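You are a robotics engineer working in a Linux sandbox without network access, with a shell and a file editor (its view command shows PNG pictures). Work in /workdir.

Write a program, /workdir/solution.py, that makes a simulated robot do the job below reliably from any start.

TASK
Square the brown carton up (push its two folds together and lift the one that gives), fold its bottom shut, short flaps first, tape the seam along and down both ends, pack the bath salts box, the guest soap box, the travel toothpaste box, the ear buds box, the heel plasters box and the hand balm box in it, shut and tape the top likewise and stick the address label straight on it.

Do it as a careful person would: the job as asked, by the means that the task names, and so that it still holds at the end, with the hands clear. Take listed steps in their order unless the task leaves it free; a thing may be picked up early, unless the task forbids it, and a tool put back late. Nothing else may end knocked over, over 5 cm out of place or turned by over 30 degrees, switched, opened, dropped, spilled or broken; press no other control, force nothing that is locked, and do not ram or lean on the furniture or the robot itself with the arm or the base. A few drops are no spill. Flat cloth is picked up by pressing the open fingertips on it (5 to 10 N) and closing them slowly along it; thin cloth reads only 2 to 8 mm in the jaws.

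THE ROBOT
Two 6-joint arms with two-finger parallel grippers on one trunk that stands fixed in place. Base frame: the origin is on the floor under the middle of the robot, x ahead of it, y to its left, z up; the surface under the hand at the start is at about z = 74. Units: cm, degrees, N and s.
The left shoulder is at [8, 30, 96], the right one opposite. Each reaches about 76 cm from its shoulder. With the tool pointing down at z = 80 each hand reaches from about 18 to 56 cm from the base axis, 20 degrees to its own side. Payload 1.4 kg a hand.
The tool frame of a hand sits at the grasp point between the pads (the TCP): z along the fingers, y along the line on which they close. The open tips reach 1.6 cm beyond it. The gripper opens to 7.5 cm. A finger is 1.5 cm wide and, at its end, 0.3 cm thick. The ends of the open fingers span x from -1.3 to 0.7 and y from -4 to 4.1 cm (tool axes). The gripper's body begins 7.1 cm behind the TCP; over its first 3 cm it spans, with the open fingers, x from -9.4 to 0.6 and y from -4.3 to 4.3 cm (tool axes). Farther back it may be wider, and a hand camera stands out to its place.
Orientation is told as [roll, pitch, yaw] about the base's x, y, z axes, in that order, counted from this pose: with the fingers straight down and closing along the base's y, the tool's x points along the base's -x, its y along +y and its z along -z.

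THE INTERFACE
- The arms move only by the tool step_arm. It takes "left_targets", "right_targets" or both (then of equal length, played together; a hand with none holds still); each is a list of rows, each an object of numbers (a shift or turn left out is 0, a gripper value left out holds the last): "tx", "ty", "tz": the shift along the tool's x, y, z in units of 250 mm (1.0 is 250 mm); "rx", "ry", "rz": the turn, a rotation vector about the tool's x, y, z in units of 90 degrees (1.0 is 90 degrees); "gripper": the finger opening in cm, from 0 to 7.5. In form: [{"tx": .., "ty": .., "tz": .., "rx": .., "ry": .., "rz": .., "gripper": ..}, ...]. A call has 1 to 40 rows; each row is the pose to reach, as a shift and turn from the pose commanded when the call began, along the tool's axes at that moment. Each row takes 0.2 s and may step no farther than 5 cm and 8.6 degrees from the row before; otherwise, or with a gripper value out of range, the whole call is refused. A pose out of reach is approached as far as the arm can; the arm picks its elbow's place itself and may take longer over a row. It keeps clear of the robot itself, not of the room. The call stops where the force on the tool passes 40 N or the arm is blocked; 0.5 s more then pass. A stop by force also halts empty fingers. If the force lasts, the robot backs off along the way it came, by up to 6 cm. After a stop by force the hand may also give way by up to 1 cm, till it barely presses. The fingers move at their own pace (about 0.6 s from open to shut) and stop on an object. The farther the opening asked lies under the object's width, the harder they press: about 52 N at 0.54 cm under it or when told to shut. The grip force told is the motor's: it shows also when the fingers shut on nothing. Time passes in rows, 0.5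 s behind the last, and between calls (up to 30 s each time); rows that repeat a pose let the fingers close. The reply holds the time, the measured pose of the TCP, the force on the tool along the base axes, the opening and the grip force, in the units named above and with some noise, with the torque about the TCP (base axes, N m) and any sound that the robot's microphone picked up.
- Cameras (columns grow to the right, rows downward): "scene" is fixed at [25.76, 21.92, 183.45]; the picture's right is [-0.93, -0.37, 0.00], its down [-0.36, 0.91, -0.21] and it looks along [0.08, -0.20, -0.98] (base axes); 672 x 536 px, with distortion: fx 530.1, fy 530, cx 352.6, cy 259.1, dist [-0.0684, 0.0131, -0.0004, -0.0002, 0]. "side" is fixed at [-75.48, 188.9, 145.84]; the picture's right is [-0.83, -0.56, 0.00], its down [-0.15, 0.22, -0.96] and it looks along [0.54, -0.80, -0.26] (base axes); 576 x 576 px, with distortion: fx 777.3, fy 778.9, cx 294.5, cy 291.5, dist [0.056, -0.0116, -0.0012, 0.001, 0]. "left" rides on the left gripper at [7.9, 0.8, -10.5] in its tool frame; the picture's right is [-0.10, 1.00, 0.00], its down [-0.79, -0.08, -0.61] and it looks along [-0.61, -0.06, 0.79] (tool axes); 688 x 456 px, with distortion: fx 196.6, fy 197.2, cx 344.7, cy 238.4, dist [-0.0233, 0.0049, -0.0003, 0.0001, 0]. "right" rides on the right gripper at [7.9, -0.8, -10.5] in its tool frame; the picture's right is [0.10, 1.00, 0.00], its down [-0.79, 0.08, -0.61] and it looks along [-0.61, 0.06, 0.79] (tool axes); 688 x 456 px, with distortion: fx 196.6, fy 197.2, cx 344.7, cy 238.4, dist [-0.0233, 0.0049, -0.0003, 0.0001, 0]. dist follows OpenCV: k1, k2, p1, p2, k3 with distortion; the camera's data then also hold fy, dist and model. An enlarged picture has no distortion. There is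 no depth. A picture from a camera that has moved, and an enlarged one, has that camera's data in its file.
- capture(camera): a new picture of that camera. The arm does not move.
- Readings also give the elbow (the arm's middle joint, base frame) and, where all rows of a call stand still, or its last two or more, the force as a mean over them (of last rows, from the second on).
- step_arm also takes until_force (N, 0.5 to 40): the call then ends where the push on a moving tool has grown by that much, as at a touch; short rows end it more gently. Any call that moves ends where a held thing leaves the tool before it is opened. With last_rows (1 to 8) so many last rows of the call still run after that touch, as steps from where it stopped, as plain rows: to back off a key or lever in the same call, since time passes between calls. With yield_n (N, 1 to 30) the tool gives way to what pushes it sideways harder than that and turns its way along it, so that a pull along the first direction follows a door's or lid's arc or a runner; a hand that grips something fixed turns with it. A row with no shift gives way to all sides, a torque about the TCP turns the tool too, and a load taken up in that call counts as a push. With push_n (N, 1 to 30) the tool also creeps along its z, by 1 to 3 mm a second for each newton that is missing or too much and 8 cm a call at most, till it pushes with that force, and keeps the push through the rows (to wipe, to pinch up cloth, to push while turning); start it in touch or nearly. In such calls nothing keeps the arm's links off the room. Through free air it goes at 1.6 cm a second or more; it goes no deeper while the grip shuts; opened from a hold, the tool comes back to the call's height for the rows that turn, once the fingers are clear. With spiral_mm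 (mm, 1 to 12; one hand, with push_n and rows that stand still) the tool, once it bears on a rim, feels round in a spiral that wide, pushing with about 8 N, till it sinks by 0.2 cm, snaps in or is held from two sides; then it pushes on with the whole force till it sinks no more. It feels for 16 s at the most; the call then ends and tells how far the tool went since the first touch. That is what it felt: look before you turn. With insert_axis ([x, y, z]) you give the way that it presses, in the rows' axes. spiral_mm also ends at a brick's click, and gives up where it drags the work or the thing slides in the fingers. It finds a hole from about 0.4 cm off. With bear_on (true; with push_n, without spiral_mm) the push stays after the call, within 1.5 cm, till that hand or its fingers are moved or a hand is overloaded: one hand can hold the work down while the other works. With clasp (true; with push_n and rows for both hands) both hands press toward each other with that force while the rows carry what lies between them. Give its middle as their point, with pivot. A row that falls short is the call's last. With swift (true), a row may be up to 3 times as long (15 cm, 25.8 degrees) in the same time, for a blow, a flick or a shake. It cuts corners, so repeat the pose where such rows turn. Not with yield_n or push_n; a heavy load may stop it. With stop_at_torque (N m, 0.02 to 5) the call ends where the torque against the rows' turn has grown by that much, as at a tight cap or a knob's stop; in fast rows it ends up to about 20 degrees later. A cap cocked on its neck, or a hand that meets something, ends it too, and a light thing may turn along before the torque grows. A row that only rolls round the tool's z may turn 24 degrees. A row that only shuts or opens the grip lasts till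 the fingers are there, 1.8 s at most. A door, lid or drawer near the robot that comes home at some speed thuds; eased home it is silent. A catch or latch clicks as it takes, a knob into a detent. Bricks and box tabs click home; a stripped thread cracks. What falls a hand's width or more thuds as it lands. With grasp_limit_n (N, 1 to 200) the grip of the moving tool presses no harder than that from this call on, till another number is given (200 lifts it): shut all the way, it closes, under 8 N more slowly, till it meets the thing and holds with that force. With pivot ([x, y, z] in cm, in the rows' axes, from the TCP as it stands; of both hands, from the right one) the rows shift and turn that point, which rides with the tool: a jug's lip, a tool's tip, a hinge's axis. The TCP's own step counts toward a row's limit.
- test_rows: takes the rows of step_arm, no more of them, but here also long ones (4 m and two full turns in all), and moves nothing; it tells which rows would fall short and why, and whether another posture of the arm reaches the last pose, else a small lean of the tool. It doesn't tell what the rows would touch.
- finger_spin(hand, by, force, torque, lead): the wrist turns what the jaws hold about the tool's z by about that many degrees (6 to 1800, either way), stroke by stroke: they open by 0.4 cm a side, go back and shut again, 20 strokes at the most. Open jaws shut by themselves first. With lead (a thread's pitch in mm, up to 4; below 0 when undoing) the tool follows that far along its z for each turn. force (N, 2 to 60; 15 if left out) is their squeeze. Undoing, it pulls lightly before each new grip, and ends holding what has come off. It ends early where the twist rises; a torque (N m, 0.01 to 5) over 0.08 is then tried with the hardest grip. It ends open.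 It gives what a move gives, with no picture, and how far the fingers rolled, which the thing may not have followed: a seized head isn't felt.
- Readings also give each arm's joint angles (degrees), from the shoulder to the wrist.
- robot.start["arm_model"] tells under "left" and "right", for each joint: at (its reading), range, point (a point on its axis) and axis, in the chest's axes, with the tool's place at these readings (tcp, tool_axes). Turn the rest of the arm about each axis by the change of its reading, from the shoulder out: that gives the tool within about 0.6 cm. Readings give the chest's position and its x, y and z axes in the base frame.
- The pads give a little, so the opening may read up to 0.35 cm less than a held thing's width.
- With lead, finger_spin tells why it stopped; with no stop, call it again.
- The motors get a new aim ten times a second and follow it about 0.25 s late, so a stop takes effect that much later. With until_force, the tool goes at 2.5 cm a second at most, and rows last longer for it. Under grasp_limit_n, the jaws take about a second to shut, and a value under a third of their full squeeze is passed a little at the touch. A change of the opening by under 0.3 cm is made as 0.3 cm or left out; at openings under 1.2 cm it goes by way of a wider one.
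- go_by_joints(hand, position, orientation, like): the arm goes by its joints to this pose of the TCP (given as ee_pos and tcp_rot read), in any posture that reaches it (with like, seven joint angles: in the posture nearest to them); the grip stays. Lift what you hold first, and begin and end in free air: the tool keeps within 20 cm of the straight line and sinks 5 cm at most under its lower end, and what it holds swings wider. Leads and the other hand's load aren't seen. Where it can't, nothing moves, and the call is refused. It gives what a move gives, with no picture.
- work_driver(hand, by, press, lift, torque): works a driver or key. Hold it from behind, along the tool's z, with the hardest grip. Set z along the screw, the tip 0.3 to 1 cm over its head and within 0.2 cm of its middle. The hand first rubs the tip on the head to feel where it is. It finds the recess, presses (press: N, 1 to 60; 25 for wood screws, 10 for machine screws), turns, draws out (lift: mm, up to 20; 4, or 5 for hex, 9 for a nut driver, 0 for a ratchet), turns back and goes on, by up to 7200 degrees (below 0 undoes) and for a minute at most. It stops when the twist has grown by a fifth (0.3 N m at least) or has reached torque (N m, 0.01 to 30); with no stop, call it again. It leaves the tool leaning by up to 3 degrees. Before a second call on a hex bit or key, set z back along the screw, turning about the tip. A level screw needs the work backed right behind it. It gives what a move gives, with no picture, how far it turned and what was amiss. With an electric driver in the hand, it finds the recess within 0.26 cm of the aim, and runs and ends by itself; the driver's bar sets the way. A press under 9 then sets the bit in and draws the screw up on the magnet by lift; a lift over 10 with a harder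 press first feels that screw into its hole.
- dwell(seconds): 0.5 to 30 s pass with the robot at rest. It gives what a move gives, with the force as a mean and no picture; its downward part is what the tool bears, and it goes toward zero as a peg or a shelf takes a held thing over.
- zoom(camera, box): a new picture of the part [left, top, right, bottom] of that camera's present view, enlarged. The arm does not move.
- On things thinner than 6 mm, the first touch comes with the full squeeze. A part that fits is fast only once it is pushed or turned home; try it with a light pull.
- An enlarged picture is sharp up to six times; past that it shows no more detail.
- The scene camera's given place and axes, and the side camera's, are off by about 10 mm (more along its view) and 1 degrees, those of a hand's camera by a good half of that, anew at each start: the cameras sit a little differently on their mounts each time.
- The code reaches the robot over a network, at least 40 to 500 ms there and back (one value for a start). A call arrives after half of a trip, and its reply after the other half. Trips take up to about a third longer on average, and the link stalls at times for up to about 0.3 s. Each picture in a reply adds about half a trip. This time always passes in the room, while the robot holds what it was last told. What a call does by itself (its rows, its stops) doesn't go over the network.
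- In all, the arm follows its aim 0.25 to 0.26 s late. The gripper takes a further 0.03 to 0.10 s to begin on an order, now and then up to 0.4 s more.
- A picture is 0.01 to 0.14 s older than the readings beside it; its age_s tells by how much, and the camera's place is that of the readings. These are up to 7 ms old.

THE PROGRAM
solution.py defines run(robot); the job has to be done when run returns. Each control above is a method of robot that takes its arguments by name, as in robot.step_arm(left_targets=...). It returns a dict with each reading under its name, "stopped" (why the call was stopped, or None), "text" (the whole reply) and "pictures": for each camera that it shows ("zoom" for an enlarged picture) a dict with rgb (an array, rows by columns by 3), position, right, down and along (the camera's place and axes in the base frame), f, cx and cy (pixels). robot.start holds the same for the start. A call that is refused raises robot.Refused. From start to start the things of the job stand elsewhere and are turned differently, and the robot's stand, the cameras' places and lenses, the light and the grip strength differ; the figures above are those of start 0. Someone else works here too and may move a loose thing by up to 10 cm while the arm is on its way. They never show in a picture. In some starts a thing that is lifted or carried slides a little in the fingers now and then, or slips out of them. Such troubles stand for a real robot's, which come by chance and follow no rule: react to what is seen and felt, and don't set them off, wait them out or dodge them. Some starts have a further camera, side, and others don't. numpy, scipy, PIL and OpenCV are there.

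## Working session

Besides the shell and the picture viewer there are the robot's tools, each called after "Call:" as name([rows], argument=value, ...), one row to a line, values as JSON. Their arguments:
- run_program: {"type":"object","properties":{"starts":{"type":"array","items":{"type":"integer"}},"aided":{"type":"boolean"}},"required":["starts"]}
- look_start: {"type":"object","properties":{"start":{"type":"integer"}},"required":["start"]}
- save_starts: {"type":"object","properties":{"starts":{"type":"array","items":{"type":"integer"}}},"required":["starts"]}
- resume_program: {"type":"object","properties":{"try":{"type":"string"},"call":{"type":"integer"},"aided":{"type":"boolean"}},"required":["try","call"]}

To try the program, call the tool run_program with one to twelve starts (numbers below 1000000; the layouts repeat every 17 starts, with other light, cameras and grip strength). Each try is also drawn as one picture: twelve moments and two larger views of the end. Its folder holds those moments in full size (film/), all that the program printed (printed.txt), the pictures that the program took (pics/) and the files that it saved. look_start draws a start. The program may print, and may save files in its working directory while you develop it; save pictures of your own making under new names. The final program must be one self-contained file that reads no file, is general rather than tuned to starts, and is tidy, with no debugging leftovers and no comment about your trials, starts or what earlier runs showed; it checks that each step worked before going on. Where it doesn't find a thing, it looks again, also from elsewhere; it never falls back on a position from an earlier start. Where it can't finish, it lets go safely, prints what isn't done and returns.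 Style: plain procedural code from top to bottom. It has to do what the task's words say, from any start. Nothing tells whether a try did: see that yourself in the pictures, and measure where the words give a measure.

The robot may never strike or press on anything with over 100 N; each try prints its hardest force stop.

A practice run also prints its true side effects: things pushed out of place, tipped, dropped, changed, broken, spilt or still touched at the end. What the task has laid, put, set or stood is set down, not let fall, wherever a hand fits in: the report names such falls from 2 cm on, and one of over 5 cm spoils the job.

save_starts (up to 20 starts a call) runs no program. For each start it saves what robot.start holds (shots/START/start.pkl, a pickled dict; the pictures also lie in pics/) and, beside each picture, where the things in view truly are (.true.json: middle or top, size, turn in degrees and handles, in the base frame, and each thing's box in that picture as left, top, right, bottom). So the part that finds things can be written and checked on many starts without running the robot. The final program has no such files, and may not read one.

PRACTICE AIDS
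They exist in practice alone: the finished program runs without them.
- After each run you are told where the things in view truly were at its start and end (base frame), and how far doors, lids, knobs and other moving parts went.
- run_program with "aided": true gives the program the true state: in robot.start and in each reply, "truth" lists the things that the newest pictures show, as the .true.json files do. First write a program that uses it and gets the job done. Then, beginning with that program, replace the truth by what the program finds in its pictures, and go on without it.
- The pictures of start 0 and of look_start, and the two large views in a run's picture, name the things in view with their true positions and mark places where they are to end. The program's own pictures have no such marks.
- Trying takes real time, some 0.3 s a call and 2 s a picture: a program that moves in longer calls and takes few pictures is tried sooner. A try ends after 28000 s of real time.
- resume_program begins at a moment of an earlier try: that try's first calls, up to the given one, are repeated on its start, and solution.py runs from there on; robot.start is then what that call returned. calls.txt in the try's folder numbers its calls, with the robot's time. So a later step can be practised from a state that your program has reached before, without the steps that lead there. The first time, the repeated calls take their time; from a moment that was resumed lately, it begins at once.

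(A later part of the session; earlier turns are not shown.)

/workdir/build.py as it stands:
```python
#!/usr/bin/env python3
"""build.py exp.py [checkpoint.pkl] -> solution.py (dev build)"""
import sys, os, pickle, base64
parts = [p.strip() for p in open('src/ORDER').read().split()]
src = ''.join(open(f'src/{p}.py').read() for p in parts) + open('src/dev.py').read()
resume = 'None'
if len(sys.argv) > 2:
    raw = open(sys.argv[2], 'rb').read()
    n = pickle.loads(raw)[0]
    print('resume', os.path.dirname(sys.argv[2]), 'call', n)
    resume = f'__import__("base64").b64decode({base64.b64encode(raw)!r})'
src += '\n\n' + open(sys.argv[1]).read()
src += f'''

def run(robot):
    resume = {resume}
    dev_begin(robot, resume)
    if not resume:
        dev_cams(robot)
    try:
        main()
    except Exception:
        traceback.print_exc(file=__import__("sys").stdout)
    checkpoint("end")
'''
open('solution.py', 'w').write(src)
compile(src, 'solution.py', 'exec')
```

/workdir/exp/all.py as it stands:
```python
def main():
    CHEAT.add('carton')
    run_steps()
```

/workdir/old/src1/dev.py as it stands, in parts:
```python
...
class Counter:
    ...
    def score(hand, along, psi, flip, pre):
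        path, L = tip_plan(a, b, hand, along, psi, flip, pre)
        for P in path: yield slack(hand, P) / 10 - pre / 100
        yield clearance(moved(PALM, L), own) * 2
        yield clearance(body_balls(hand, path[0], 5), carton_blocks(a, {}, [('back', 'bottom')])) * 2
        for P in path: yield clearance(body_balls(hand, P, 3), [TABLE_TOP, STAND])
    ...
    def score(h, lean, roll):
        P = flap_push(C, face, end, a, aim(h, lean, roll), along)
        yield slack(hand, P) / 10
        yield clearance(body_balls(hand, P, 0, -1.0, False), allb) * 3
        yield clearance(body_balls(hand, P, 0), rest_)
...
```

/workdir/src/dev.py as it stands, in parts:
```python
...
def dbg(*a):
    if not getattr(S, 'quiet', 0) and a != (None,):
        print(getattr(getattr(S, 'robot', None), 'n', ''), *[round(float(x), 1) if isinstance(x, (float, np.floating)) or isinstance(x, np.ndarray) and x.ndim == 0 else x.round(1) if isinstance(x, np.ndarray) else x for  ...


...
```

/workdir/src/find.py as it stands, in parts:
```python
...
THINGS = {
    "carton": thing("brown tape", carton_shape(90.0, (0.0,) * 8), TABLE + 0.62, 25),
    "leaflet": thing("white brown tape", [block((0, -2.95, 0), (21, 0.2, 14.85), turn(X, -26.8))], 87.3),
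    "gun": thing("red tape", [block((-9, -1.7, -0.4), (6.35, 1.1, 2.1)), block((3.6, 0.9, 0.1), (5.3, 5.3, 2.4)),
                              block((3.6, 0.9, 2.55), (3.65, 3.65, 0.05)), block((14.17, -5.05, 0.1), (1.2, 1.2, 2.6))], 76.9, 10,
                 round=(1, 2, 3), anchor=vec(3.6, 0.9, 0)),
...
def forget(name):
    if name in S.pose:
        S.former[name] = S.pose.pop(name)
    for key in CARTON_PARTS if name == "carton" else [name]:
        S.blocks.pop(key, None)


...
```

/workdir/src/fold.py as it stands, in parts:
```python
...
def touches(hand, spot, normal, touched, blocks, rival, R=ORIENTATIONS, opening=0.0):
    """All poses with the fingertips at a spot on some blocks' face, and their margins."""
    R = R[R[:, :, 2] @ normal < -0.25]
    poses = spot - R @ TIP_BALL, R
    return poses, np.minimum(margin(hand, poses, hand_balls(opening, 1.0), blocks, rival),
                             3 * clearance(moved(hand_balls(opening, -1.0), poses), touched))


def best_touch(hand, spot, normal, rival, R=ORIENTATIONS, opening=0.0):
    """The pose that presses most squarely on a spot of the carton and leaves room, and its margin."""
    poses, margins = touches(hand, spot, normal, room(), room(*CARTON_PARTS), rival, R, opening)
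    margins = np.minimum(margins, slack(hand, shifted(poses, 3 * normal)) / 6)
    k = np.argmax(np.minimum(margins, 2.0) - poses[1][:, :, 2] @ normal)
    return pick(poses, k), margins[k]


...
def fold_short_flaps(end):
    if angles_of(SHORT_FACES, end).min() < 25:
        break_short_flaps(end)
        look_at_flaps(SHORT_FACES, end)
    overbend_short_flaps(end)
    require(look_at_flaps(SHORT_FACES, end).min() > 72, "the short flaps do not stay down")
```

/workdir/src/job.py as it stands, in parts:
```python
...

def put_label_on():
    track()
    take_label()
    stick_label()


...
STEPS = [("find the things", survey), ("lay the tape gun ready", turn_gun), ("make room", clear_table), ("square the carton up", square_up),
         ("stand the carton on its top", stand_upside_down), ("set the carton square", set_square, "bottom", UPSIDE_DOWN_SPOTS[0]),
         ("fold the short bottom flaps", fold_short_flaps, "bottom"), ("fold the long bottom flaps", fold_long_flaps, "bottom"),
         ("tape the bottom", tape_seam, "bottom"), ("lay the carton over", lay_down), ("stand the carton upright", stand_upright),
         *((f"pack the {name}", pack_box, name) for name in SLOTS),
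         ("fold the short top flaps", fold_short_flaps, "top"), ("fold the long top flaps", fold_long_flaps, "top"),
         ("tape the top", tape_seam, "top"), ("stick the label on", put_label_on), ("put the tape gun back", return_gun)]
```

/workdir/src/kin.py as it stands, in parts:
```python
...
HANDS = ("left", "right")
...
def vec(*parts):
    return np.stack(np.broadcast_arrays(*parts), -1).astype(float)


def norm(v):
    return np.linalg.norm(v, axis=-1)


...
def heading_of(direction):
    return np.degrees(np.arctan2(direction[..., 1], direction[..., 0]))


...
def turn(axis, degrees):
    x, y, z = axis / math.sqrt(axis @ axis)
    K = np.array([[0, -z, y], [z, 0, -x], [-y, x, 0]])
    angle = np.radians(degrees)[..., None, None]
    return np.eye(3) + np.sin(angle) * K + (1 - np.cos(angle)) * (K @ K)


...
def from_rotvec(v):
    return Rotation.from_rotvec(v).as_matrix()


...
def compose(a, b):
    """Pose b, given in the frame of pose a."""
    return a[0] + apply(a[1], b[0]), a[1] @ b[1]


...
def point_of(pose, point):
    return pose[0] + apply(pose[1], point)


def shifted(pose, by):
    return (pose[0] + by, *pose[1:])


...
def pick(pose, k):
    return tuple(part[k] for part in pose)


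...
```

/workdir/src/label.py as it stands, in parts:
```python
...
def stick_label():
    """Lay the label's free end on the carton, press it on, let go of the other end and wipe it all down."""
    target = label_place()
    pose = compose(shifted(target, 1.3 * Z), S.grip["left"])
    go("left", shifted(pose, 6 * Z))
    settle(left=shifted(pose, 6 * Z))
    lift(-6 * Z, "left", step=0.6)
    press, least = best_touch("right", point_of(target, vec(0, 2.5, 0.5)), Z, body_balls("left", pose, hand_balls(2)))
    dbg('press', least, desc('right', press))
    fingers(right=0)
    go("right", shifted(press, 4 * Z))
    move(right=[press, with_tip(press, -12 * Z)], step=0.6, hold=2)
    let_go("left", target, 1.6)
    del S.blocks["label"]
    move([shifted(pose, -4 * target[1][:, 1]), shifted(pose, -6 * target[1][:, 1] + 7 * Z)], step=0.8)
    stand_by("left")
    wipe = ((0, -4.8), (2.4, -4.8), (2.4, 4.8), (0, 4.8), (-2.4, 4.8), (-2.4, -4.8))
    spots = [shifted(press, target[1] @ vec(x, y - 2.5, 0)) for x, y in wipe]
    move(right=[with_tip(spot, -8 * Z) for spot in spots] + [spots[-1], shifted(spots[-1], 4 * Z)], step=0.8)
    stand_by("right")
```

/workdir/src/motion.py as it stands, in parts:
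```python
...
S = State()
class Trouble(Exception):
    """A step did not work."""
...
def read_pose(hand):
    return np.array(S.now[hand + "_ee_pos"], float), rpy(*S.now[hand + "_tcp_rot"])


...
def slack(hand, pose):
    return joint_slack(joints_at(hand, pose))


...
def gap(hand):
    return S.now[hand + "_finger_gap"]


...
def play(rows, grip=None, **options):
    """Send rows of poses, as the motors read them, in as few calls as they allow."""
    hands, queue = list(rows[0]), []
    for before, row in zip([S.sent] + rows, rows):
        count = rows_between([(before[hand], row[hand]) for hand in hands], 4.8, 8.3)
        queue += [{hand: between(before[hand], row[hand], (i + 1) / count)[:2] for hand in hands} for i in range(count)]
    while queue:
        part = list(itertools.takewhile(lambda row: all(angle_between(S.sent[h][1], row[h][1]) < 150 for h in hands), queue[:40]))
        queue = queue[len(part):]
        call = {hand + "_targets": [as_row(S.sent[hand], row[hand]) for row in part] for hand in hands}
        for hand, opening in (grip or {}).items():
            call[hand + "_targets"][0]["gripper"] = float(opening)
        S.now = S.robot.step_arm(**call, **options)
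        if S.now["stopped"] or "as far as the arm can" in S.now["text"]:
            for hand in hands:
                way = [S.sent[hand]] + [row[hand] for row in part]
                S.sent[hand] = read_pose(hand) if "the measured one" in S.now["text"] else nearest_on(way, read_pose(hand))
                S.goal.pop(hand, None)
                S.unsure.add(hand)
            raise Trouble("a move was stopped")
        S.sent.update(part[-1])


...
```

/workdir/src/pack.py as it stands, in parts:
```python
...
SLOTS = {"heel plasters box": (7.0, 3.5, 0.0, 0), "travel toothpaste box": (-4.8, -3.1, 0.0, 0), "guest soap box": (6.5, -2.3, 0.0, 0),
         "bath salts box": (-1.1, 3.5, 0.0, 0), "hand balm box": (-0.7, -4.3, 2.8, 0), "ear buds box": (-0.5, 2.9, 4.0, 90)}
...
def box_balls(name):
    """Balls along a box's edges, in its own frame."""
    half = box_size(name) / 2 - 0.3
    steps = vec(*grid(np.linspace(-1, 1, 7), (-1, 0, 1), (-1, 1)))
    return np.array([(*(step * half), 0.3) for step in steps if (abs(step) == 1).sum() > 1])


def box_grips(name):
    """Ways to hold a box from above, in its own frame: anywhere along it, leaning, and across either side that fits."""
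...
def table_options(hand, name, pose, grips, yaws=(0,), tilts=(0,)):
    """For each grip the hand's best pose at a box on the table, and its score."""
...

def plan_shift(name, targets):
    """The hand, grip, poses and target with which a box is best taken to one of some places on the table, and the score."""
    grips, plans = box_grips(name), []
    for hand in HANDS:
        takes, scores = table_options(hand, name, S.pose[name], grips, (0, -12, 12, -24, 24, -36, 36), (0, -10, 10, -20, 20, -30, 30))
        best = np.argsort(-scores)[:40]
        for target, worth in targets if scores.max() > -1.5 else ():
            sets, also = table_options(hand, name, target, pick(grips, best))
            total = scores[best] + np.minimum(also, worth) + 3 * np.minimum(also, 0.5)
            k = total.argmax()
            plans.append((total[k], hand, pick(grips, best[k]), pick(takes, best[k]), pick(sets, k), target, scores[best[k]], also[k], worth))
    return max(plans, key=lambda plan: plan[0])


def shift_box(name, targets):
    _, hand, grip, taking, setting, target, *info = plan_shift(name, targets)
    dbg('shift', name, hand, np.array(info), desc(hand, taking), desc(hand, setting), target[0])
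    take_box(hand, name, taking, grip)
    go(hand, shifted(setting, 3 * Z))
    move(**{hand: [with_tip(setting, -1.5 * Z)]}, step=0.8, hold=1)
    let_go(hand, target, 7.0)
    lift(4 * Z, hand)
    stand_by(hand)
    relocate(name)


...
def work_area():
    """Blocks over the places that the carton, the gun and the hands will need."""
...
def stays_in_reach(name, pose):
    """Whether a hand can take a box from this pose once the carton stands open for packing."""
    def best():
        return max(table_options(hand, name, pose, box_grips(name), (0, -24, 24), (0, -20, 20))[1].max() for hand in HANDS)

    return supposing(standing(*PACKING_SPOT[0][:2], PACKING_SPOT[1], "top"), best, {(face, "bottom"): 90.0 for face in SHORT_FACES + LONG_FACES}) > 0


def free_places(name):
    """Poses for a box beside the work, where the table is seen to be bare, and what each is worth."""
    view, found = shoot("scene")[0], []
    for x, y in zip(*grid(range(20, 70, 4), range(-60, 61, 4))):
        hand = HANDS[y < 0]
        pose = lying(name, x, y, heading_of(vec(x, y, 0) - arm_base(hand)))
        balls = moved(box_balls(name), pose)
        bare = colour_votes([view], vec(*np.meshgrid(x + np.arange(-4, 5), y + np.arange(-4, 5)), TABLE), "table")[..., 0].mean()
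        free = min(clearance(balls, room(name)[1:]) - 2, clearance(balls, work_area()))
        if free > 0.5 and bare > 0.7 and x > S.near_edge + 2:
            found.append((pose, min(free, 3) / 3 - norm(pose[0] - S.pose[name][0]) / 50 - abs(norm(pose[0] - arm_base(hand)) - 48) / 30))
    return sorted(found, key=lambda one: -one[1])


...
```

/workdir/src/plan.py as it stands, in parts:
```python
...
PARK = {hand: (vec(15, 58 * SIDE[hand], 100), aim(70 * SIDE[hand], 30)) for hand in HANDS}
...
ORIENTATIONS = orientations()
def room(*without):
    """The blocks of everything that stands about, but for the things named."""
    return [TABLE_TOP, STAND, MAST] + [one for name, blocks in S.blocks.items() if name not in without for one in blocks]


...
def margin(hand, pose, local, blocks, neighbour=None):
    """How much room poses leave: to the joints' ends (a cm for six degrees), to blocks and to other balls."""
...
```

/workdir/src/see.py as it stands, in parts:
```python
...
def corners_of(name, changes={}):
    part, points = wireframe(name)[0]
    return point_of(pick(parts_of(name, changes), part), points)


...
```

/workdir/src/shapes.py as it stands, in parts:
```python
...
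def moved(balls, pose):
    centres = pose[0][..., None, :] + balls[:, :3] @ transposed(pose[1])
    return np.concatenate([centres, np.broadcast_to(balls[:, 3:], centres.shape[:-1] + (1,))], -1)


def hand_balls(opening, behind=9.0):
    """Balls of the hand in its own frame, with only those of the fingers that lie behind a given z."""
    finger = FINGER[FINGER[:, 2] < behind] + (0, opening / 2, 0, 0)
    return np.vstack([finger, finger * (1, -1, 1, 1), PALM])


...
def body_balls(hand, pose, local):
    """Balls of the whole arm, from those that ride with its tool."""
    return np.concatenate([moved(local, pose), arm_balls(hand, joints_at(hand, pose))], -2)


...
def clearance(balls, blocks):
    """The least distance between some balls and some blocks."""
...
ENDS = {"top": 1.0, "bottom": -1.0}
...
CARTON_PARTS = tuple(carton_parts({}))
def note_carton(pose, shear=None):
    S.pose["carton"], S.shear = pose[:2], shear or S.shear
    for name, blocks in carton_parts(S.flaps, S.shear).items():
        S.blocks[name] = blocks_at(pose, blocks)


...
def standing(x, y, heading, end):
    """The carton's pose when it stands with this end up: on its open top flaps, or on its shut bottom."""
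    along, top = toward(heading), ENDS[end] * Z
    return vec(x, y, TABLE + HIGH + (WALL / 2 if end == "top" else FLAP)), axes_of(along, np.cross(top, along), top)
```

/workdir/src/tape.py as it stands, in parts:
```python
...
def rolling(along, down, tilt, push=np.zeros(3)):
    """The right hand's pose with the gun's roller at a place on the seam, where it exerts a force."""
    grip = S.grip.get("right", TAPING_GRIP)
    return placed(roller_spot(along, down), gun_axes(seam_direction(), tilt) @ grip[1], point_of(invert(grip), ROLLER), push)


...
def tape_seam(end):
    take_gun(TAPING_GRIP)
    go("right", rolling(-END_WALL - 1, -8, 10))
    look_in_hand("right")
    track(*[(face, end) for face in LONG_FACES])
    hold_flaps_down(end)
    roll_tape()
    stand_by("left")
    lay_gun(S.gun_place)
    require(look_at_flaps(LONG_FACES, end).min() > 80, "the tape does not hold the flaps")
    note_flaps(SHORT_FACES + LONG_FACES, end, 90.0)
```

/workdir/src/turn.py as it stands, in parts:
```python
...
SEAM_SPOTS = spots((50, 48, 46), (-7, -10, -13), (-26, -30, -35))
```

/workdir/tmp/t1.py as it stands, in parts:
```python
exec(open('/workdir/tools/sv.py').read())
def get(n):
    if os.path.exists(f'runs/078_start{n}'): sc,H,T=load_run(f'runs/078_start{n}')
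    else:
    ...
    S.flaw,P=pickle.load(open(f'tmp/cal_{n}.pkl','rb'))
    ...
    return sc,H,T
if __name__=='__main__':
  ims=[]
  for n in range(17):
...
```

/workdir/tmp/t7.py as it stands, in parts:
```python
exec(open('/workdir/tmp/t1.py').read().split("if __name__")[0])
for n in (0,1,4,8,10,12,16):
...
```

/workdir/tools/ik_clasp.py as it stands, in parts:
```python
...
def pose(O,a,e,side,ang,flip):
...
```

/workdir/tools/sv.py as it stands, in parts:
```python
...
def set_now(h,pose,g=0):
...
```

```bash
cd /workdir; cat > tools/dry.py <<'E'
"""dry run of the whole chain with a kinematic fake robot: dry.py layout [until]"""
src=open('/workdir/tmp/t1.py').read().split("if __name__")[0]; exec(src)
class Dry:
    class Refused(Exception): pass
    def __init__(s,start): s.start=start; s.n=0; s.truth={}; s.rows=0
    def reply(s): s.n+=1; return dict(S.now,stopped=None,text='')
    def step_arm(s,**k):
        S.now=dict(S.now)
        for h in HANDS:
            rows=k.get(h+'_targets')
            if not rows: continue
            g=rows[0].get('gripper',gap(h)); r=rows[-1]
            set_now(h,compose(S.sent[h],(vec(r['tx'],r['ty'],r['tz'])*25,from_rotvec(vec(r['rx'],r['ry'],r['rz'])*math.pi/2))),g or 0.25)
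        s.rows+=len(k.get('left_targets') or k['right_targets'])+3.5
        return s.reply()
    def dwell(s,seconds): s.rows+=5*seconds; return s.reply()
def dry(n,until=None,start=1):
    global shoot,relocate,track,look_in_hand,require,fl,gt,contents,checkpoint
    sc,H,T=get(n); S.robot=Dry(S.robot.start)
    for h in HANDS: set_now(h,PARK[h]); S.sent[h]=read_pose(h)
    S.near_edge,S.home=min(corners_of(name)[:,0].min() for name in THINGS),S.pose['gun']
    shoot=lambda *a: sc; relocate=lambda name:(np.zeros(3),np.eye(3)); track=lambda *f,**k:1; look_in_hand=lambda h:None
    fl=gt=lambda *a:None; contents=lambda:None
    def require(c,w):
        if not c and 'missed' not in w: raise Trouble(w)
    for what,step,*args in STEPS[start:until]:
        t=time.process_time(); r=S.robot.rows
        try: step(*args)
        except Exception as e: print('FAILED',what,repr(e)); traceback.print_exc(limit=-3); return
        print(f'DONE {what} cpu {time.process_time()-t:.0f} sim {(S.robot.rows-r)/5:.0f}')
if __name__=='__main__':
    for n in sys.argv[1].split(','):
        print('=== layout',n); dry(int(n),int(sys.argv[2]) if len(sys.argv)>2 else None)
E
export OMP_NUM_THREADS=1 OPENBLAS_NUM_THREADS=1; timeout 550 python3 tools/dry.py 5 2>&1 | grep -v '^[0-9]* *$' | tail -70
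```

```text
Traceback (most recent call last):
  File "lib", line 2287, in clear_table
  File "lib", line 2182, in clear_away
  File "lib", line 2168, in free_places
TypeError: tuple indices must be integers or slices, not numpy.bool
=== layout 5
0 first_good 15 3.0
0 gun to [ 43.  -52.   76.9] 55.0
DONE lay the tape gun ready cpu 0 sim 20
FAILED make room TypeError('tuple indices must be integers or slices, not numpy.bool')
```

```bash
cd /workdir; sed -i 's/hand = HANDS\[y < 0\]/hand = "left" if y > 0 else "right"/' src/pack.py; export OMP_NUM_THREADS=1 OPENBLAS_NUM_THREADS=1; timeout 550 python3 tools/dry.py 5 2>&1 | grep -v '^[0-9]* *$' | tail -90
```

```text
Traceback (most recent call last):
  File "lib", line 2088, in shift_box
  File "lib", line 628, in go
  File "/workdir/tools/dry.py", line 25, in require
    if not c and 'missed' not in w: raise Trouble(w)
                                    ^^^^^^^^^^^^^^^^
Trouble: a place is out of reach
=== layout 5
0 first_good 15 3.0
0 gun to [ 43.  -52.   76.9] 55.0
DONE lay the tape gun ready cpu 0 sim 20
10 shift guest soap box right [-0.1 -6.3  0.4] (hd 27 lean 27 q [  48.   12. -101.]) (hd -164 lean 18 q [ 94. -14.  41.]) [40.  40.  75.5]
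14 gap 0.2 5.2
FAILED make room Trouble('a place is out of reach')
```

```bash
cd /workdir; cat > tmp/t7.py <<'E'
exec(open('/workdir/tools/dry.py').read().split("if __name__=='__main__':\n    for")[0])
n=int(sys.argv[1]); dry(n,2)
print({k:(p[0].round(0),heading_of(p[1][:,0]).round()) for k,p in S.pose.items()}, S.near_edge)
for name in SLOTS: print(name, clearance(moved(box_balls(name), S.pose[name]), work_area()), stays_in_reach(name,S.pose[name]))
name=sys.argv[2]
for p,w in free_places(name): print(p[0], round(w,2), stays_in_reach(name,p))
E
export OMP_NUM_THREADS=1 OPENBLAS_NUM_THREADS=1; python3 tmp/t7.py 5 "guest soap box"; python3 tmp/t1.py
```

```text
0 first_good 15 3.0
0 gun to [ 43.  -52.   76.9] 55.0
DONE lay the tape gun ready cpu 0 sim 20
{'carton': (array([50., -4., 75.]), -90.0), 'leaflet': (array([ 89., -11.,  87.]), -87.0), 'label': (array([70., 26., 82.]), -74.0), 'heel plasters box': (array([54., 46., 75.]), 32.0), 'guest soap box': (array([44., 21., 76.]), 149.0), 'ear buds box': (array([ 60., -30.,  76.]), 28.0), 'bath salts box': (array([52., 32., 76.]), 41.0), 'travel toothpaste box': (array([70.,  3., 75.]), 87.0), 'hand balm box': (array([ 47., -31.,  76.]), 105.0), 'gun': (array([ 43., -52.,  77.]), 55.0)} 35.81101858049146
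heel plasters box 99.0 True
travel toothpaste box 2.228691075859996 False
guest soap box -3.0782584739521424 True
bath salts box 7.510639314909789 True
hand balm box -1.8811620116499406 True
ear buds box -0.38858285219163163 True
[40.  40.  75.5] 0.37 True
[44.  52.  75.5] 0.35 True
[40.  44.  75.5] 0.33 True
[40.  48.  75.5] 0.3 True
[40.  52.  75.5] 0.29 True
[40.  56.  75.5] 0.27 True
[44.  56.  75.5] 0.22 True
[40.  36.  75.5] 0.19 True
[40.  60.  75.5] 0.15 True
[44.  40.  75.5] 0.12 True
[48.  56.  75.5] 0.11 True
[44.  60.  75.5] 0.06 True
[48.  60.  75.5] -0.04 True
[40.  28.  75.5] -0.08 True
[40.  32.  75.5] -0.14 True
[52.  60.  75.5] -0.16 True
[68.  40.  75.5] -0.22 True
[52.  56.  75.5] -0.27 True
[56.  60.  75.5] -0.28 True
[64.  40.  75.5] -0.3 True
[68.  48.  75.5] -0.39 True
[68.  44.  75.5] -0.41 True
[60.  60.  75.5] -0.42 True
[64.  56.  75.5] -0.44 True
[68.  52.  75.5] -0.49 True
[48.  52.  75.5] -0.52 True
[64.  60.  75.5] -0.57 True
[68.  56.  75.5] -0.6 True
[68.  60.  75.5] -0.72 True
[ 68.  -40.   75.5] -0.91 True
[ 68.  -44.   75.5] -1.01 True
[64.  52.  75.5] -1.04 True
[ 64.  -52.   75.5] -1.09 True
[ 68.  -48.   75.5] -1.12 True
[ 68.  -52.   75.5] -1.23 True
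[ 64.  -40.   75.5] -1.45 True
[ 64.  -44.   75.5] -1.5 True
```

View /workdir/tmp/a.png

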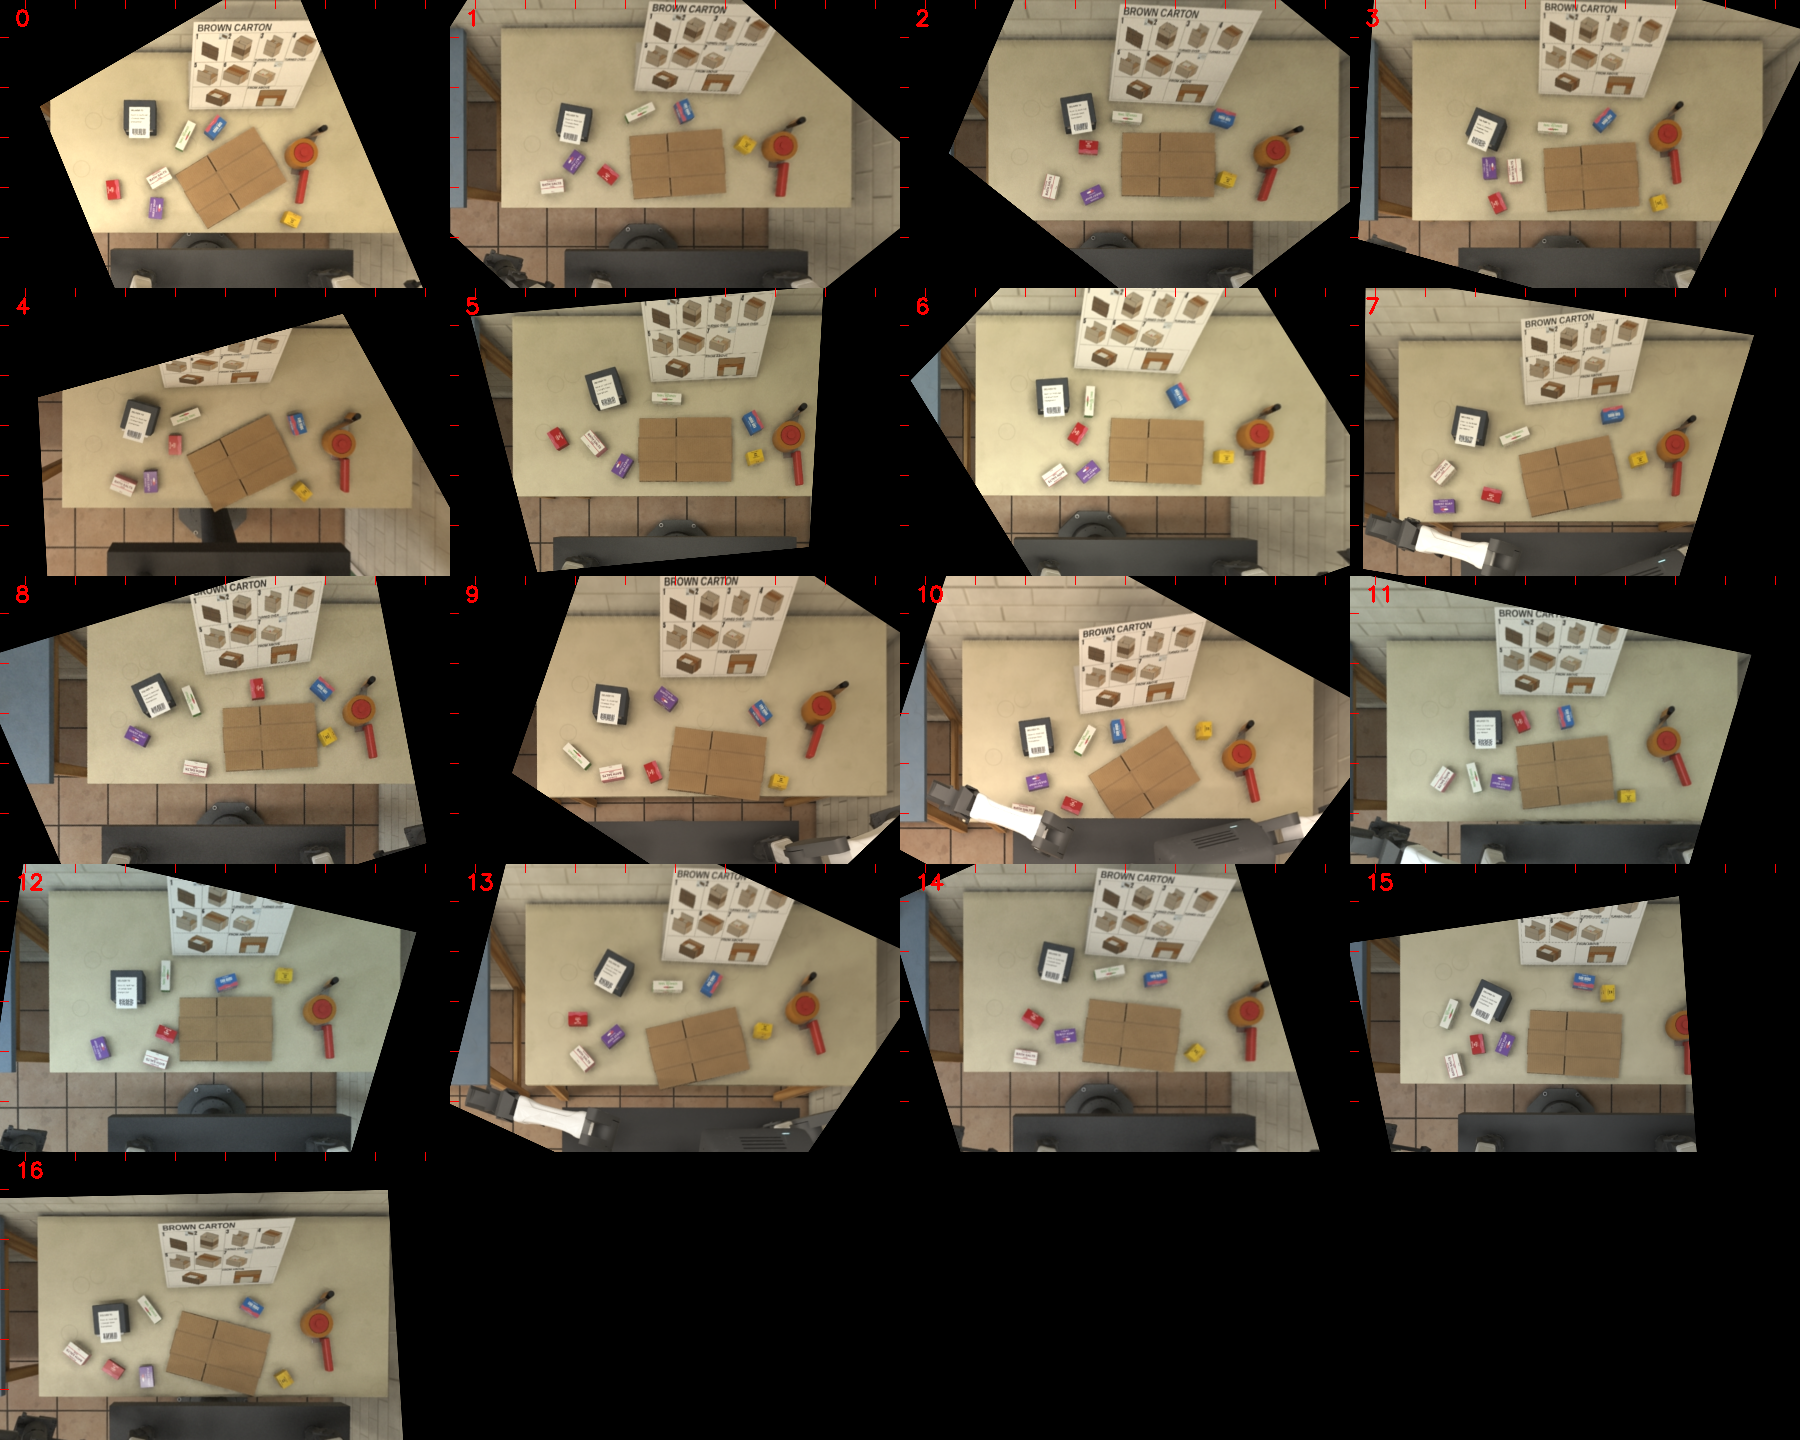

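```bash
cd /workdir; cat > tmp/t7.py <<'E'
exec(open('/workdir/tools/dry.py').read().split("if __name__=='__main__':\n    for")[0])
for n in range(17):
  dry(n,1); out=[]
  for name in SLOTS:
    grips=box_grips(name); r=[]
    for hand in HANDS:
        takes, scores = table_options(hand, name, S.pose[name], grips, (0, -12, 12, -24, 24, -36, 36), (0, -10, 10, -20, 20, -30, 30))
        r.append(scores.max())
    need=clearance(moved(box_balls(name), S.pose[name]), work_area())<0
    out.append(f"{name[:4]}{'*' if need else ''}{'' if stays_in_reach(name,S.pose[name]) else '#'} {r[0]:.1f}/{r[1]:.1f}")
  print(n,' '.join(out),flush=True)
E
export OMP_NUM_THREADS=1 OPENBLAS_NUM_THREADS=1; time python3 tmp/t7.py
```

```text
0 heel 1.5/-6.3 trav* 1.5/-1.1 gues 1.5/0.2 bath 1.5/0.3 hand 1.5/1.5 ear * 1.5/0.4
1 heel 1.5/1.4 trav 1.2/-6.4 gues 1.5/-6.4 bath 1.5/-6.4 hand* -2.2/1.5 ear * 0.4/1.5
2 heel* 0.7/0.6 trav* -1.0/0.3 gues* 1.5/1.5 bath 1.5/-0.1 hand* -6.3/1.5 ear  -6.3/0.7
3 heel 1.5/1.1 trav* 1.0/0.4 gues 1.5/-3.7 bath 1.5/1.2 hand 1.5/1.5 ear * 0.3/1.2
4 heel 1.5/0.3 trav* 1.0/-3.9 gues 1.5/0.6 bath 1.5/-1.0 hand* 1.5/1.5 ear * -6.4/1.5
5 heel 1.5/-6.3 trav# -0.1/-1.5 gues* 1.5/-0.1 bath 1.5/-1.3 hand* -0.5/1.5 ear * -6.4/1.5
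6 heel 1.5/-2.1 trav 1.5/-1.6 gues* 1.5/1.2 bath 1.5/0.3 hand* -6.3/1.5 ear * -6.3/1.5
7 heel 1.5/1.4 trav* 1.5/-0.9 gues 1.5/-6.5 bath 1.5/-6.5 hand* 1.5/1.5 ear * 0.1/0.8
8 heel* -6.2/1.5 trav* 1.5/1.5 gues 1.5/-2.7 bath* 1.5/1.5 hand* -6.2/1.5 ear  -6.2/0.9
9 heel* 1.5/1.5 trav 1.5/-1.2 gues* -0.1/1.5 bath 1.5/1.5 hand* -2.2/1.5 ear * -6.4/1.5
10 heel 1.2/-0.3 trav* 1.5/0.7 gues 1.5/1.1 bath 1.5/-2.2 hand* -2.5/1.5 ear * 1.5/1.5
11 heel* 1.5/0.3 trav 1.5/-2.3 gues* 1.5/1.5 bath 1.5/-6.4 hand 1.5/1.5 ear * 1.5/1.5
12 heel* 1.5/1.0 trav 1.5/-6.3 gues 1.5/-6.3 bath 1.5/1.5 hand*# -6.3/1.5 ear * 0.3/-0.3
13 heel 1.5/-6.4 trav* 0.7/0.6 gues 1.5/-0.6 bath 1.5/0.7 hand* -3.1/1.5 ear * -0.9/1.5
14 heel 1.5/-6.4 trav# 0.4/-2.3 gues* 1.5/1.0 bath 1.5/0.0 hand* 1.5/1.5 ear *# -0.9/0.4
15 heel 1.5/-6.4 trav 1.5/-6.4 gues* 1.5/-0.7 bath 1.5/-6.4 hand* -0.1/1.5 ear * -0.6/1.2
16 heel 1.5/-3.4 trav 1.5/-0.9 gues 1.5/-0.7 bath 1.5/-6.4 hand 1.2/1.5 ear *# 0.8/1.5
real	1m30.109s
user	1m24.888s
sys	0m3.520s
```

```bash
cd /workdir; python3 - <<'E'
s=open('src/pack.py').read()
old=s[s.index("def plan_shift"):s.index("def shift_box")]
new='''def plan_shift(name, targets):
    """The hand, grip, poses and target with which a box is best taken to one of some places on the table, and the score."""
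    grips, plans = box_grips(name), []
    for hand in HANDS:
        takes, scores = table_options(hand, name, S.pose[name], grips, (0, -12, 12, -24, 24, -36, 36), (0, -10, 10, -20, 20, -30, 30))
        best = np.argsort(0.1 * norm(grips[0][:, :2]) - scores)[:100]
        for (target, worth), half_turn in itertools.product(targets if scores.max() > -1.5 else (), (0, 180)):
            target = target[0], target[1] @ turn(Z, half_turn)
            sets, also = table_options(hand, name, target, pick(grips, best))
            total = scores[best] + worth + 0.3 * also + 3 * np.minimum(also, 0.5) - 0.1 * norm(grips[0][best, :2])
            k = total.argmax()
            plans.append((total[k], hand, pick(grips, best[k]), pick(takes, best[k]), pick(sets, k), target))
            dbg(plans.append(plans.pop() + (scores[best[k]], also[k], worth)))
    require(plans, f"no hand reaches the {name}")
    return max(plans, key=lambda plan: plan[0])


'''
s=s.replace(old,new)
open('src/pack.py','w').write(s)
E
export OMP_NUM_THREADS=1 OPENBLAS_NUM_THREADS=1; timeout 550 python3 tools/dry.py 5 2>&1 | grep -v '^[0-9]* *$' | grep -v ' gap ' | tail -90
```

```text
Traceback (most recent call last):
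  File "lib", line 1939, in tape_seam
  File "lib", line 628, in go
  File "/workdir/tools/dry.py", line 25, in require
    if not c and 'missed' not in w: raise Trouble(w)
                                    ^^^^^^^^^^^^^^^^
Trouble: a place is out of reach
=== layout 5
0 first_good 15 3.0
0 gun to [ 43.  -52.   76.9] 55.0
DONE lay the tape gun ready cpu 0 sim 20
10 shift guest soap box left [1.5 1.5 0.4] (hd 149 lean 6 q [56.  0. 15.]) (hd -164 lean 6 q [51.  1.  0.]) [40.  40.  75.5]
20 shift hand balm box right [1.5 1.5 0. ] (hd -165 lean 6 q [ 66.   1. -14.]) (hd 81 lean 6 q [45. -6. 81.]) [ 44. -36.  76.]
30 shift ear buds box right [1.5 1.5 0.4] (hd 28 lean 30 q [ 31. -15. -28.]) (hd -6 lean 30 q [35. -0. -0.]) [ 64.  -36.   75.9]
41 shift travel toothpaste box left [-0.2  1.2 -0.2] (hd -50 lean 55 q [14. 28. 32.]) (hd 30 lean 54 q [-47.   1.   1.]) [44.  52.  75.4]
DONE make room cpu 9 sim 111
52 folds left 10.0 2.5
52 folds right 10.0 2.5
56 folds left 10.0 2.5
56 folds right 10.0 2.5
DONE square the carton up cpu 0 sim 60
72 first_good 1 1.5
72 raise (array([44., -5., 74.]), -65) 1.5 (hd -50 lean 77 q [-70.  -2.  73.]) (hd -65 lean 48 q [32. 30. 28.])
DONE stand the carton on its top cpu 5 sim 39
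82 carry left 2.7
82 carry right 2.8
DONE set the carton square cpu 0 sim 39
94 break short 1.8 (hd 25 lean 36 q [ 68. -32. -67.]) (hd 25 lean 30 q [ 69. -26. -69.]) (hd 25 lean 24 q [61. -3. -4.]) (hd 25 lean 24 q [48.  0.  3.])
109 backing 2.0 (hd -60 lean 84 q [-75.  43. -10.])
126 overbend 0.6 (hd -51 lean 12 q [77.  5. 22.]) (hd -51 lean 12 q [57.  5. 21.]) (hd 80 lean 36 q [ 73. -34. -30.]) (hd 55 lean 24 q [ 44. -14. -37.])
DONE fold the short bottom flaps cpu 5 sim 133
138 first_good 1 2.2
138 slide left 9.5 (hd -65 lean 54 q [ 9. 19. 12.]) (hd -26 lean 54 q [ 20. -20. -17.])
148 break long 2.2 (hd -26 lean 54 q [12. -4. -5.]) (hd -26 lean 54 q [  6. -12. -10.]) (hd 9 lean 38 q [38.  7. 51.]) (hd 9 lean 38 q [29. 10. 56.]) (hd 64 lean 60 q [  6. -48. -39.])
DONE fold the long bottom flaps cpu 1 sim 124
FAILED tape the bottom Trouble('a place is out of reach')
```

```bash
cd /workdir; cat > tmp/t7.py <<'E'
exec(open('/workdir/tools/dry.py').read().split("if __name__=='__main__':\n    for")[0])
get(5)
for spot in (SEAM_SPOTS[0],SEAM_SPOTS[8],SEAM_SPOTS[-1]):
 for end in ENDS:
  note_carton(standing(*spot[0][:2],spot[1],end),90)
  print(spot,end)
  for tilt in (10,30,50):
    print(tilt,[[int(slack('right',rolling(a,d,tilt))) for a in (-14,-7,0,7,14)] for d in (0,-5,-9)])
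E
export OMP_NUM_THREADS=1 OPENBLAS_NUM_THREADS=1; time python3 tmp/t7.py
```

```text
(array([50., -7., 74.]), -26) top
10 [[31, 35, 41, 48, 45], [31, 35, 41, 48, 54], [22, 35, 41, 48, 58]]
30 [[40, 46, 46, 38, 34], [40, 46, 54, 47, 43], [40, 46, 54, 56, 52]]
50 [[47, 37, 29, 25, 24], [50, 44, 36, 33, 32], [50, 50, 44, 40, 40]]
(array([50., -7., 74.]), -26) bottom
10 [[29, 35, 41, 48, 58], [-8, 35, 41, 48, 58], [-8, 22, 41, 48, 58]]
30 [[40, 46, 54, 52, 48], [40, 46, 54, 64, 60], [40, 46, 54, 65, 71]]
50 [[50, 48, 41, 37, 36], [50, 57, 50, 47, 47], [50, 58, 59, 56, 56]]
(array([ 50., -13.,  74.]), -35) top
10 [[32, 37, 43, 48, 41], [32, 37, 43, 52, 51], [32, 37, 43, 52, 60]]
30 [[42, 49, 41, 35, 32], [42, 49, 50, 44, 42], [42, 49, 58, 53, 50]]
50 [[42, 32, 25, 23, 24], [48, 39, 33, 31, 32], [53, 46, 40, 38, 40]]
(array([ 50., -13.,  74.]), -35) bottom
10 [[32, 37, 43, 52, 56], [26, 37, 43, 52, 63], [-8, 36, 43, 52, 63]]
30 [[42, 49, 55, 49, 47], [42, 49, 59, 61, 58], [42, 49, 59, 71, 69]]
50 [[52, 43, 37, 35, 36], [53, 52, 47, 45, 47], [53, 61, 56, 55, 56]]
(array([ 46., -13.,  74.]), -35) top
10 [[32, 37, 44, 41, 35], [32, 37, 44, 51, 45], [32, 37, 45, 55, 55]]
30 [[42, 42, 34, 29, 28], [42, 51, 44, 39, 38], [42, 51, 52, 48, 47]]
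50 [[33, 24, 19, 19, 22], [40, 32, 28, 27, 30], [47, 39, 36, 35, 38]]
(array([ 46., -13.,  74.]), -35) bottom
10 [[32, 37, 45, 55, 51], [32, 37, 45, 54, 64], [27, 37, 45, 54, 66]]
30 [[42, 51, 49, 44, 44], [42, 51, 60, 56, 56], [42, 51, 62, 66, 64]]
50 [[44, 36, 32, 32, 35], [53, 46, 43, 42, 45], [54, 56, 52, 52, 54]]
real	0m1.363s
user	0m1.139s
sys	0m0.181s
```

```bash
cd /workdir; sed -i 's/go("right", rolling(-END_WALL - 1, -8, 10))/go("right", rolling(-3, -10, 20))/' src/tape.py; export OMP_NUM_THREADS=1 OPENBLAS_NUM_THREADS=1; timeout 550 python3 tools/dry.py 5 2>&1 | grep -v '^[0-9]* *$' | grep -v ' gap ' | sed -n '/fold the long bottom/,$p;/Traceback/,/===/p'
```

```text
Traceback (most recent call last):
  File "lib", line 2244, in stick_label
  File "lib", line 302, in move
  File "/workdir/tools/dry.py", line 25, in require
    if not c and 'missed' not in w: raise Trouble(w)
                                    ^^^^^^^^^^^^^^^^
Trouble: a place is out of reach
=== layout 5
DONE fold the long bottom flaps cpu 1 sim 124
199 hold 3.2
DONE tape the bottom cpu 1 sim 152
217 first_good 18 0.8
217 lay (array([50., -7., 74.]), -44) 0.8 2.3
DONE lay the carton over cpu 9 sim 65
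233 first_good 1 2.0
233 raise (array([47., -7., 74.]), -24) 2.0 (hd -74 lean 90 q [-54.  63. -90.]) (hd -24 lean 60 q [ -3. -25. -17.])
242 slide left 6.3 (hd -24 lean 48 q [ 5. -8. -9.]) (hd -65 lean 48 q [18. 22. 19.])
DONE stand the carton upright cpu 3 sim 64
252 shift heel plasters box left [1.5 1.5 1. ] (hd 32 lean 18 q [ 39.  -3. -12.]) (hd 0 lean 18 q [ 24.  -8. -33.]) [40.   7.  75.2]
262 pack heel plasters box 1.0 0.6 [-1.1  0.   1. ] (hd 0 lean 36 q [21. 27. 48.]) (hd -39 lean 41 q [11. 34. 86.])
DONE pack the heel plasters box cpu 5 sim 71
273 shift travel toothpaste box left [1.5 1.5 1. ] (hd -150 lean 6 q [71.  1.  0.]) (hd 180 lean 6 q [ 59.   5. -29.]) [40.   7.  75.4]
283 pack travel toothpaste box 1.0 0.2 [ 3.2 -0.   1.6] (hd -0 lean 6 q [59.  3. 47.]) (hd 160 lean 8 q [ 53.  -7. -87.])
DONE pack the travel toothpaste box cpu 4 sim 81
296 shift guest soap box left [1.5 1.5 1. ] (hd -164 lean 6 q [51.  1.  0.]) (hd 180 lean 6 q [ 59.   5. -29.]) [40.   7.  75.5]
306 pack guest soap box 1.0 -0.2 [-3.3  0.   1.6] (hd -0 lean 18 q [43. 13. 49.]) (hd -83 lean 19 q [53. 18. 83.])
DONE pack the guest soap box cpu 3 sim 67
317 shift bath salts box left [1.5 1.5 1. ] (hd 41 lean 30 q [ 19. -18. -38.]) (hd -40 lean 30 q [2. 6. 6.]) [40.  7. 76.]
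328 pack bath salts box 1.0 0.8 [-0.8  0.   2.2] (hd -40 lean 12 q [ 67.  11. -85.]) (hd 56 lean 24 q [ 20. -17.  78.])
DONE pack the bath salts box cpu 5 sim 75
340 shift hand balm box right [1.5 1.5 1. ] (hd 81 lean 30 q [ 48. -30. -97.]) (hd -30 lean 30 q [58. 29. 81.]) [40.  7. 76.]
352 pack hand balm box 1.0 1.5 [-0.   0.1  2.2] (hd 0 lean 0 q [ 65.  -1. -98.]) (hd 0 lean 0 q [55. -1. -2.])
DONE pack the hand balm box cpu 11 sim 85
364 pack ear buds box 1.0 0.4 [-3.2  0.   1.9] (hd -6 lean 24 q [41. -0. -0.]) (hd 25 lean 24 q [24. -2. -3.])
DONE pack the ear buds box cpu 1 sim 37
375 break short 1.9 (hd 25 lean 36 q [ 71. -33. -78.]) (hd 8 lean 25 q [ 63. -19. -76.]) (hd 25 lean 24 q [ 42.  -8. -17.]) (hd 42 lean 25 q [ 31. -13.  -9.])
390 backing 3.4 (hd -62 lean 72 q [-64.  30. -52.])
406 overbend 0.6 (hd -55 lean 24 q [47.  6. 12.]) (hd -51 lean 12 q [56.  3. 11.]) (hd 80 lean 36 q [ 63. -36. -60.]) (hd 55 lean 24 q [ 30. -18. -50.])
DONE fold the short top flaps cpu 5 sim 147
418 first_good 27 0.0
418 slide left 6.5 (hd -65 lean 48 q [7. 9. 6.]) (hd -26 lean 48 q [ 15. -19. -20.])
428 break long 0.9 (hd -26 lean 42 q [19. -4. -7.]) (hd -26 lean 42 q [ 14.  -9. -13.]) (hd 64 lean 16 q [ 62. -13.  42.]) (hd 64 lean 16 q [ 56. -12.  47.]) (hd 64 lean 55 q [ -4. -44. -41.])
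DONE fold the long top flaps cpu 5 sim 124
480 hold 3.9
DONE tape the top cpu 1 sim 151
498 label 2.9 0.0 78.0 90.0
512 press 2.7 (hd 0 lean 12 q [65.  4. 85.])
FAILED stick the label on Trouble('a place is out of reach')
```

```bash
cd /workdir; python3 - <<'E'
def sub(f,a,b):
    s=open(f).read(); assert s.count(a)==1,(f,a,s.count(a)); open(f,'w').write(s.replace(a,b))
sub('src/fold.py','''def best_touch(hand, spot, normal, rival, R=ORIENTATIONS, opening=0.0):
    """The pose that presses most squarely on a spot of the carton and leaves room, and its margin."""
    poses, margins = touches(hand, spot, normal, room(), room(*CARTON_PARTS), rival, R, opening)
    margins = np.minimum(margins, slack(hand, shifted(poses, 3 * normal)) / 6)
''','''def best_touch(hand, spot, normal, rival, shifts=()):
    """The pose that presses most squarely on a spot of the carton and leaves room, also for these shifts, and its margin."""
    poses, margins = touches(hand, spot, normal, room(), room(*CARTON_PARTS), rival)
    margins = np.minimum.reduce([margins] + [slack(hand, shifted(poses, by)) / 6 for by in (4 * normal, *shifts)])
''')
sub('src/label.py','''    press, least = best_touch("right", point_of(target, vec(0, 2.5, 0.5)), Z, body_balls("left", pose, hand_balls(2)))
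''','''    wipe = [target[1] @ vec(x, y - 2.5, 0) for x, y in ((0, -4.8), (2.4, -4.8), (2.4, 4.8), (0, 4.8), (-2.4, 4.8), (-2.4, -4.8))]
    press, least = best_touch("right", point_of(target, vec(0, 2.5, 0.5)), Z, body_balls("left", pose, hand_balls(2)), wipe)
''')
sub('src/label.py','''    wipe = ((0, -4.8), (2.4, -4.8), (2.4, 4.8), (0, 4.8), (-2.4, 4.8), (-2.4, -4.8))
    spots = [shifted(press, target[1] @ vec(x, y - 2.5, 0)) for x, y in wipe]
''','''    spots = [shifted(press, by) for by in wipe]
''')
sub('src/job.py','''def put_label_on():''','''def shut_short_top_flaps():
    for name in SLOTS:
        forget(name)
    fold_short_flaps("top")


def put_label_on():''')
sub('src/job.py','("fold the short top flaps", fold_short_flaps, "top")','("fold the short top flaps", shut_short_top_flaps)')
E
python3 build.py exp/all.py
export OMP_NUM_THREADS=1 OPENBLAS_NUM_THREADS=1; mkdir -p tmp/dry; (for n in 5 0 1 2 3 4 6 7 8; do python3 tools/dry.py $n > tmp/dry/$n.txt 2>&1; done) > /dev/null 2>&1 &
(for n in 9 10 11 12 13 14 15 16; do python3 tools/dry.py $n > tmp/dry/$n.txt 2>&1; done) >/dev/null 2>&1 &
sleep 1; echo started
```

```text
started
```

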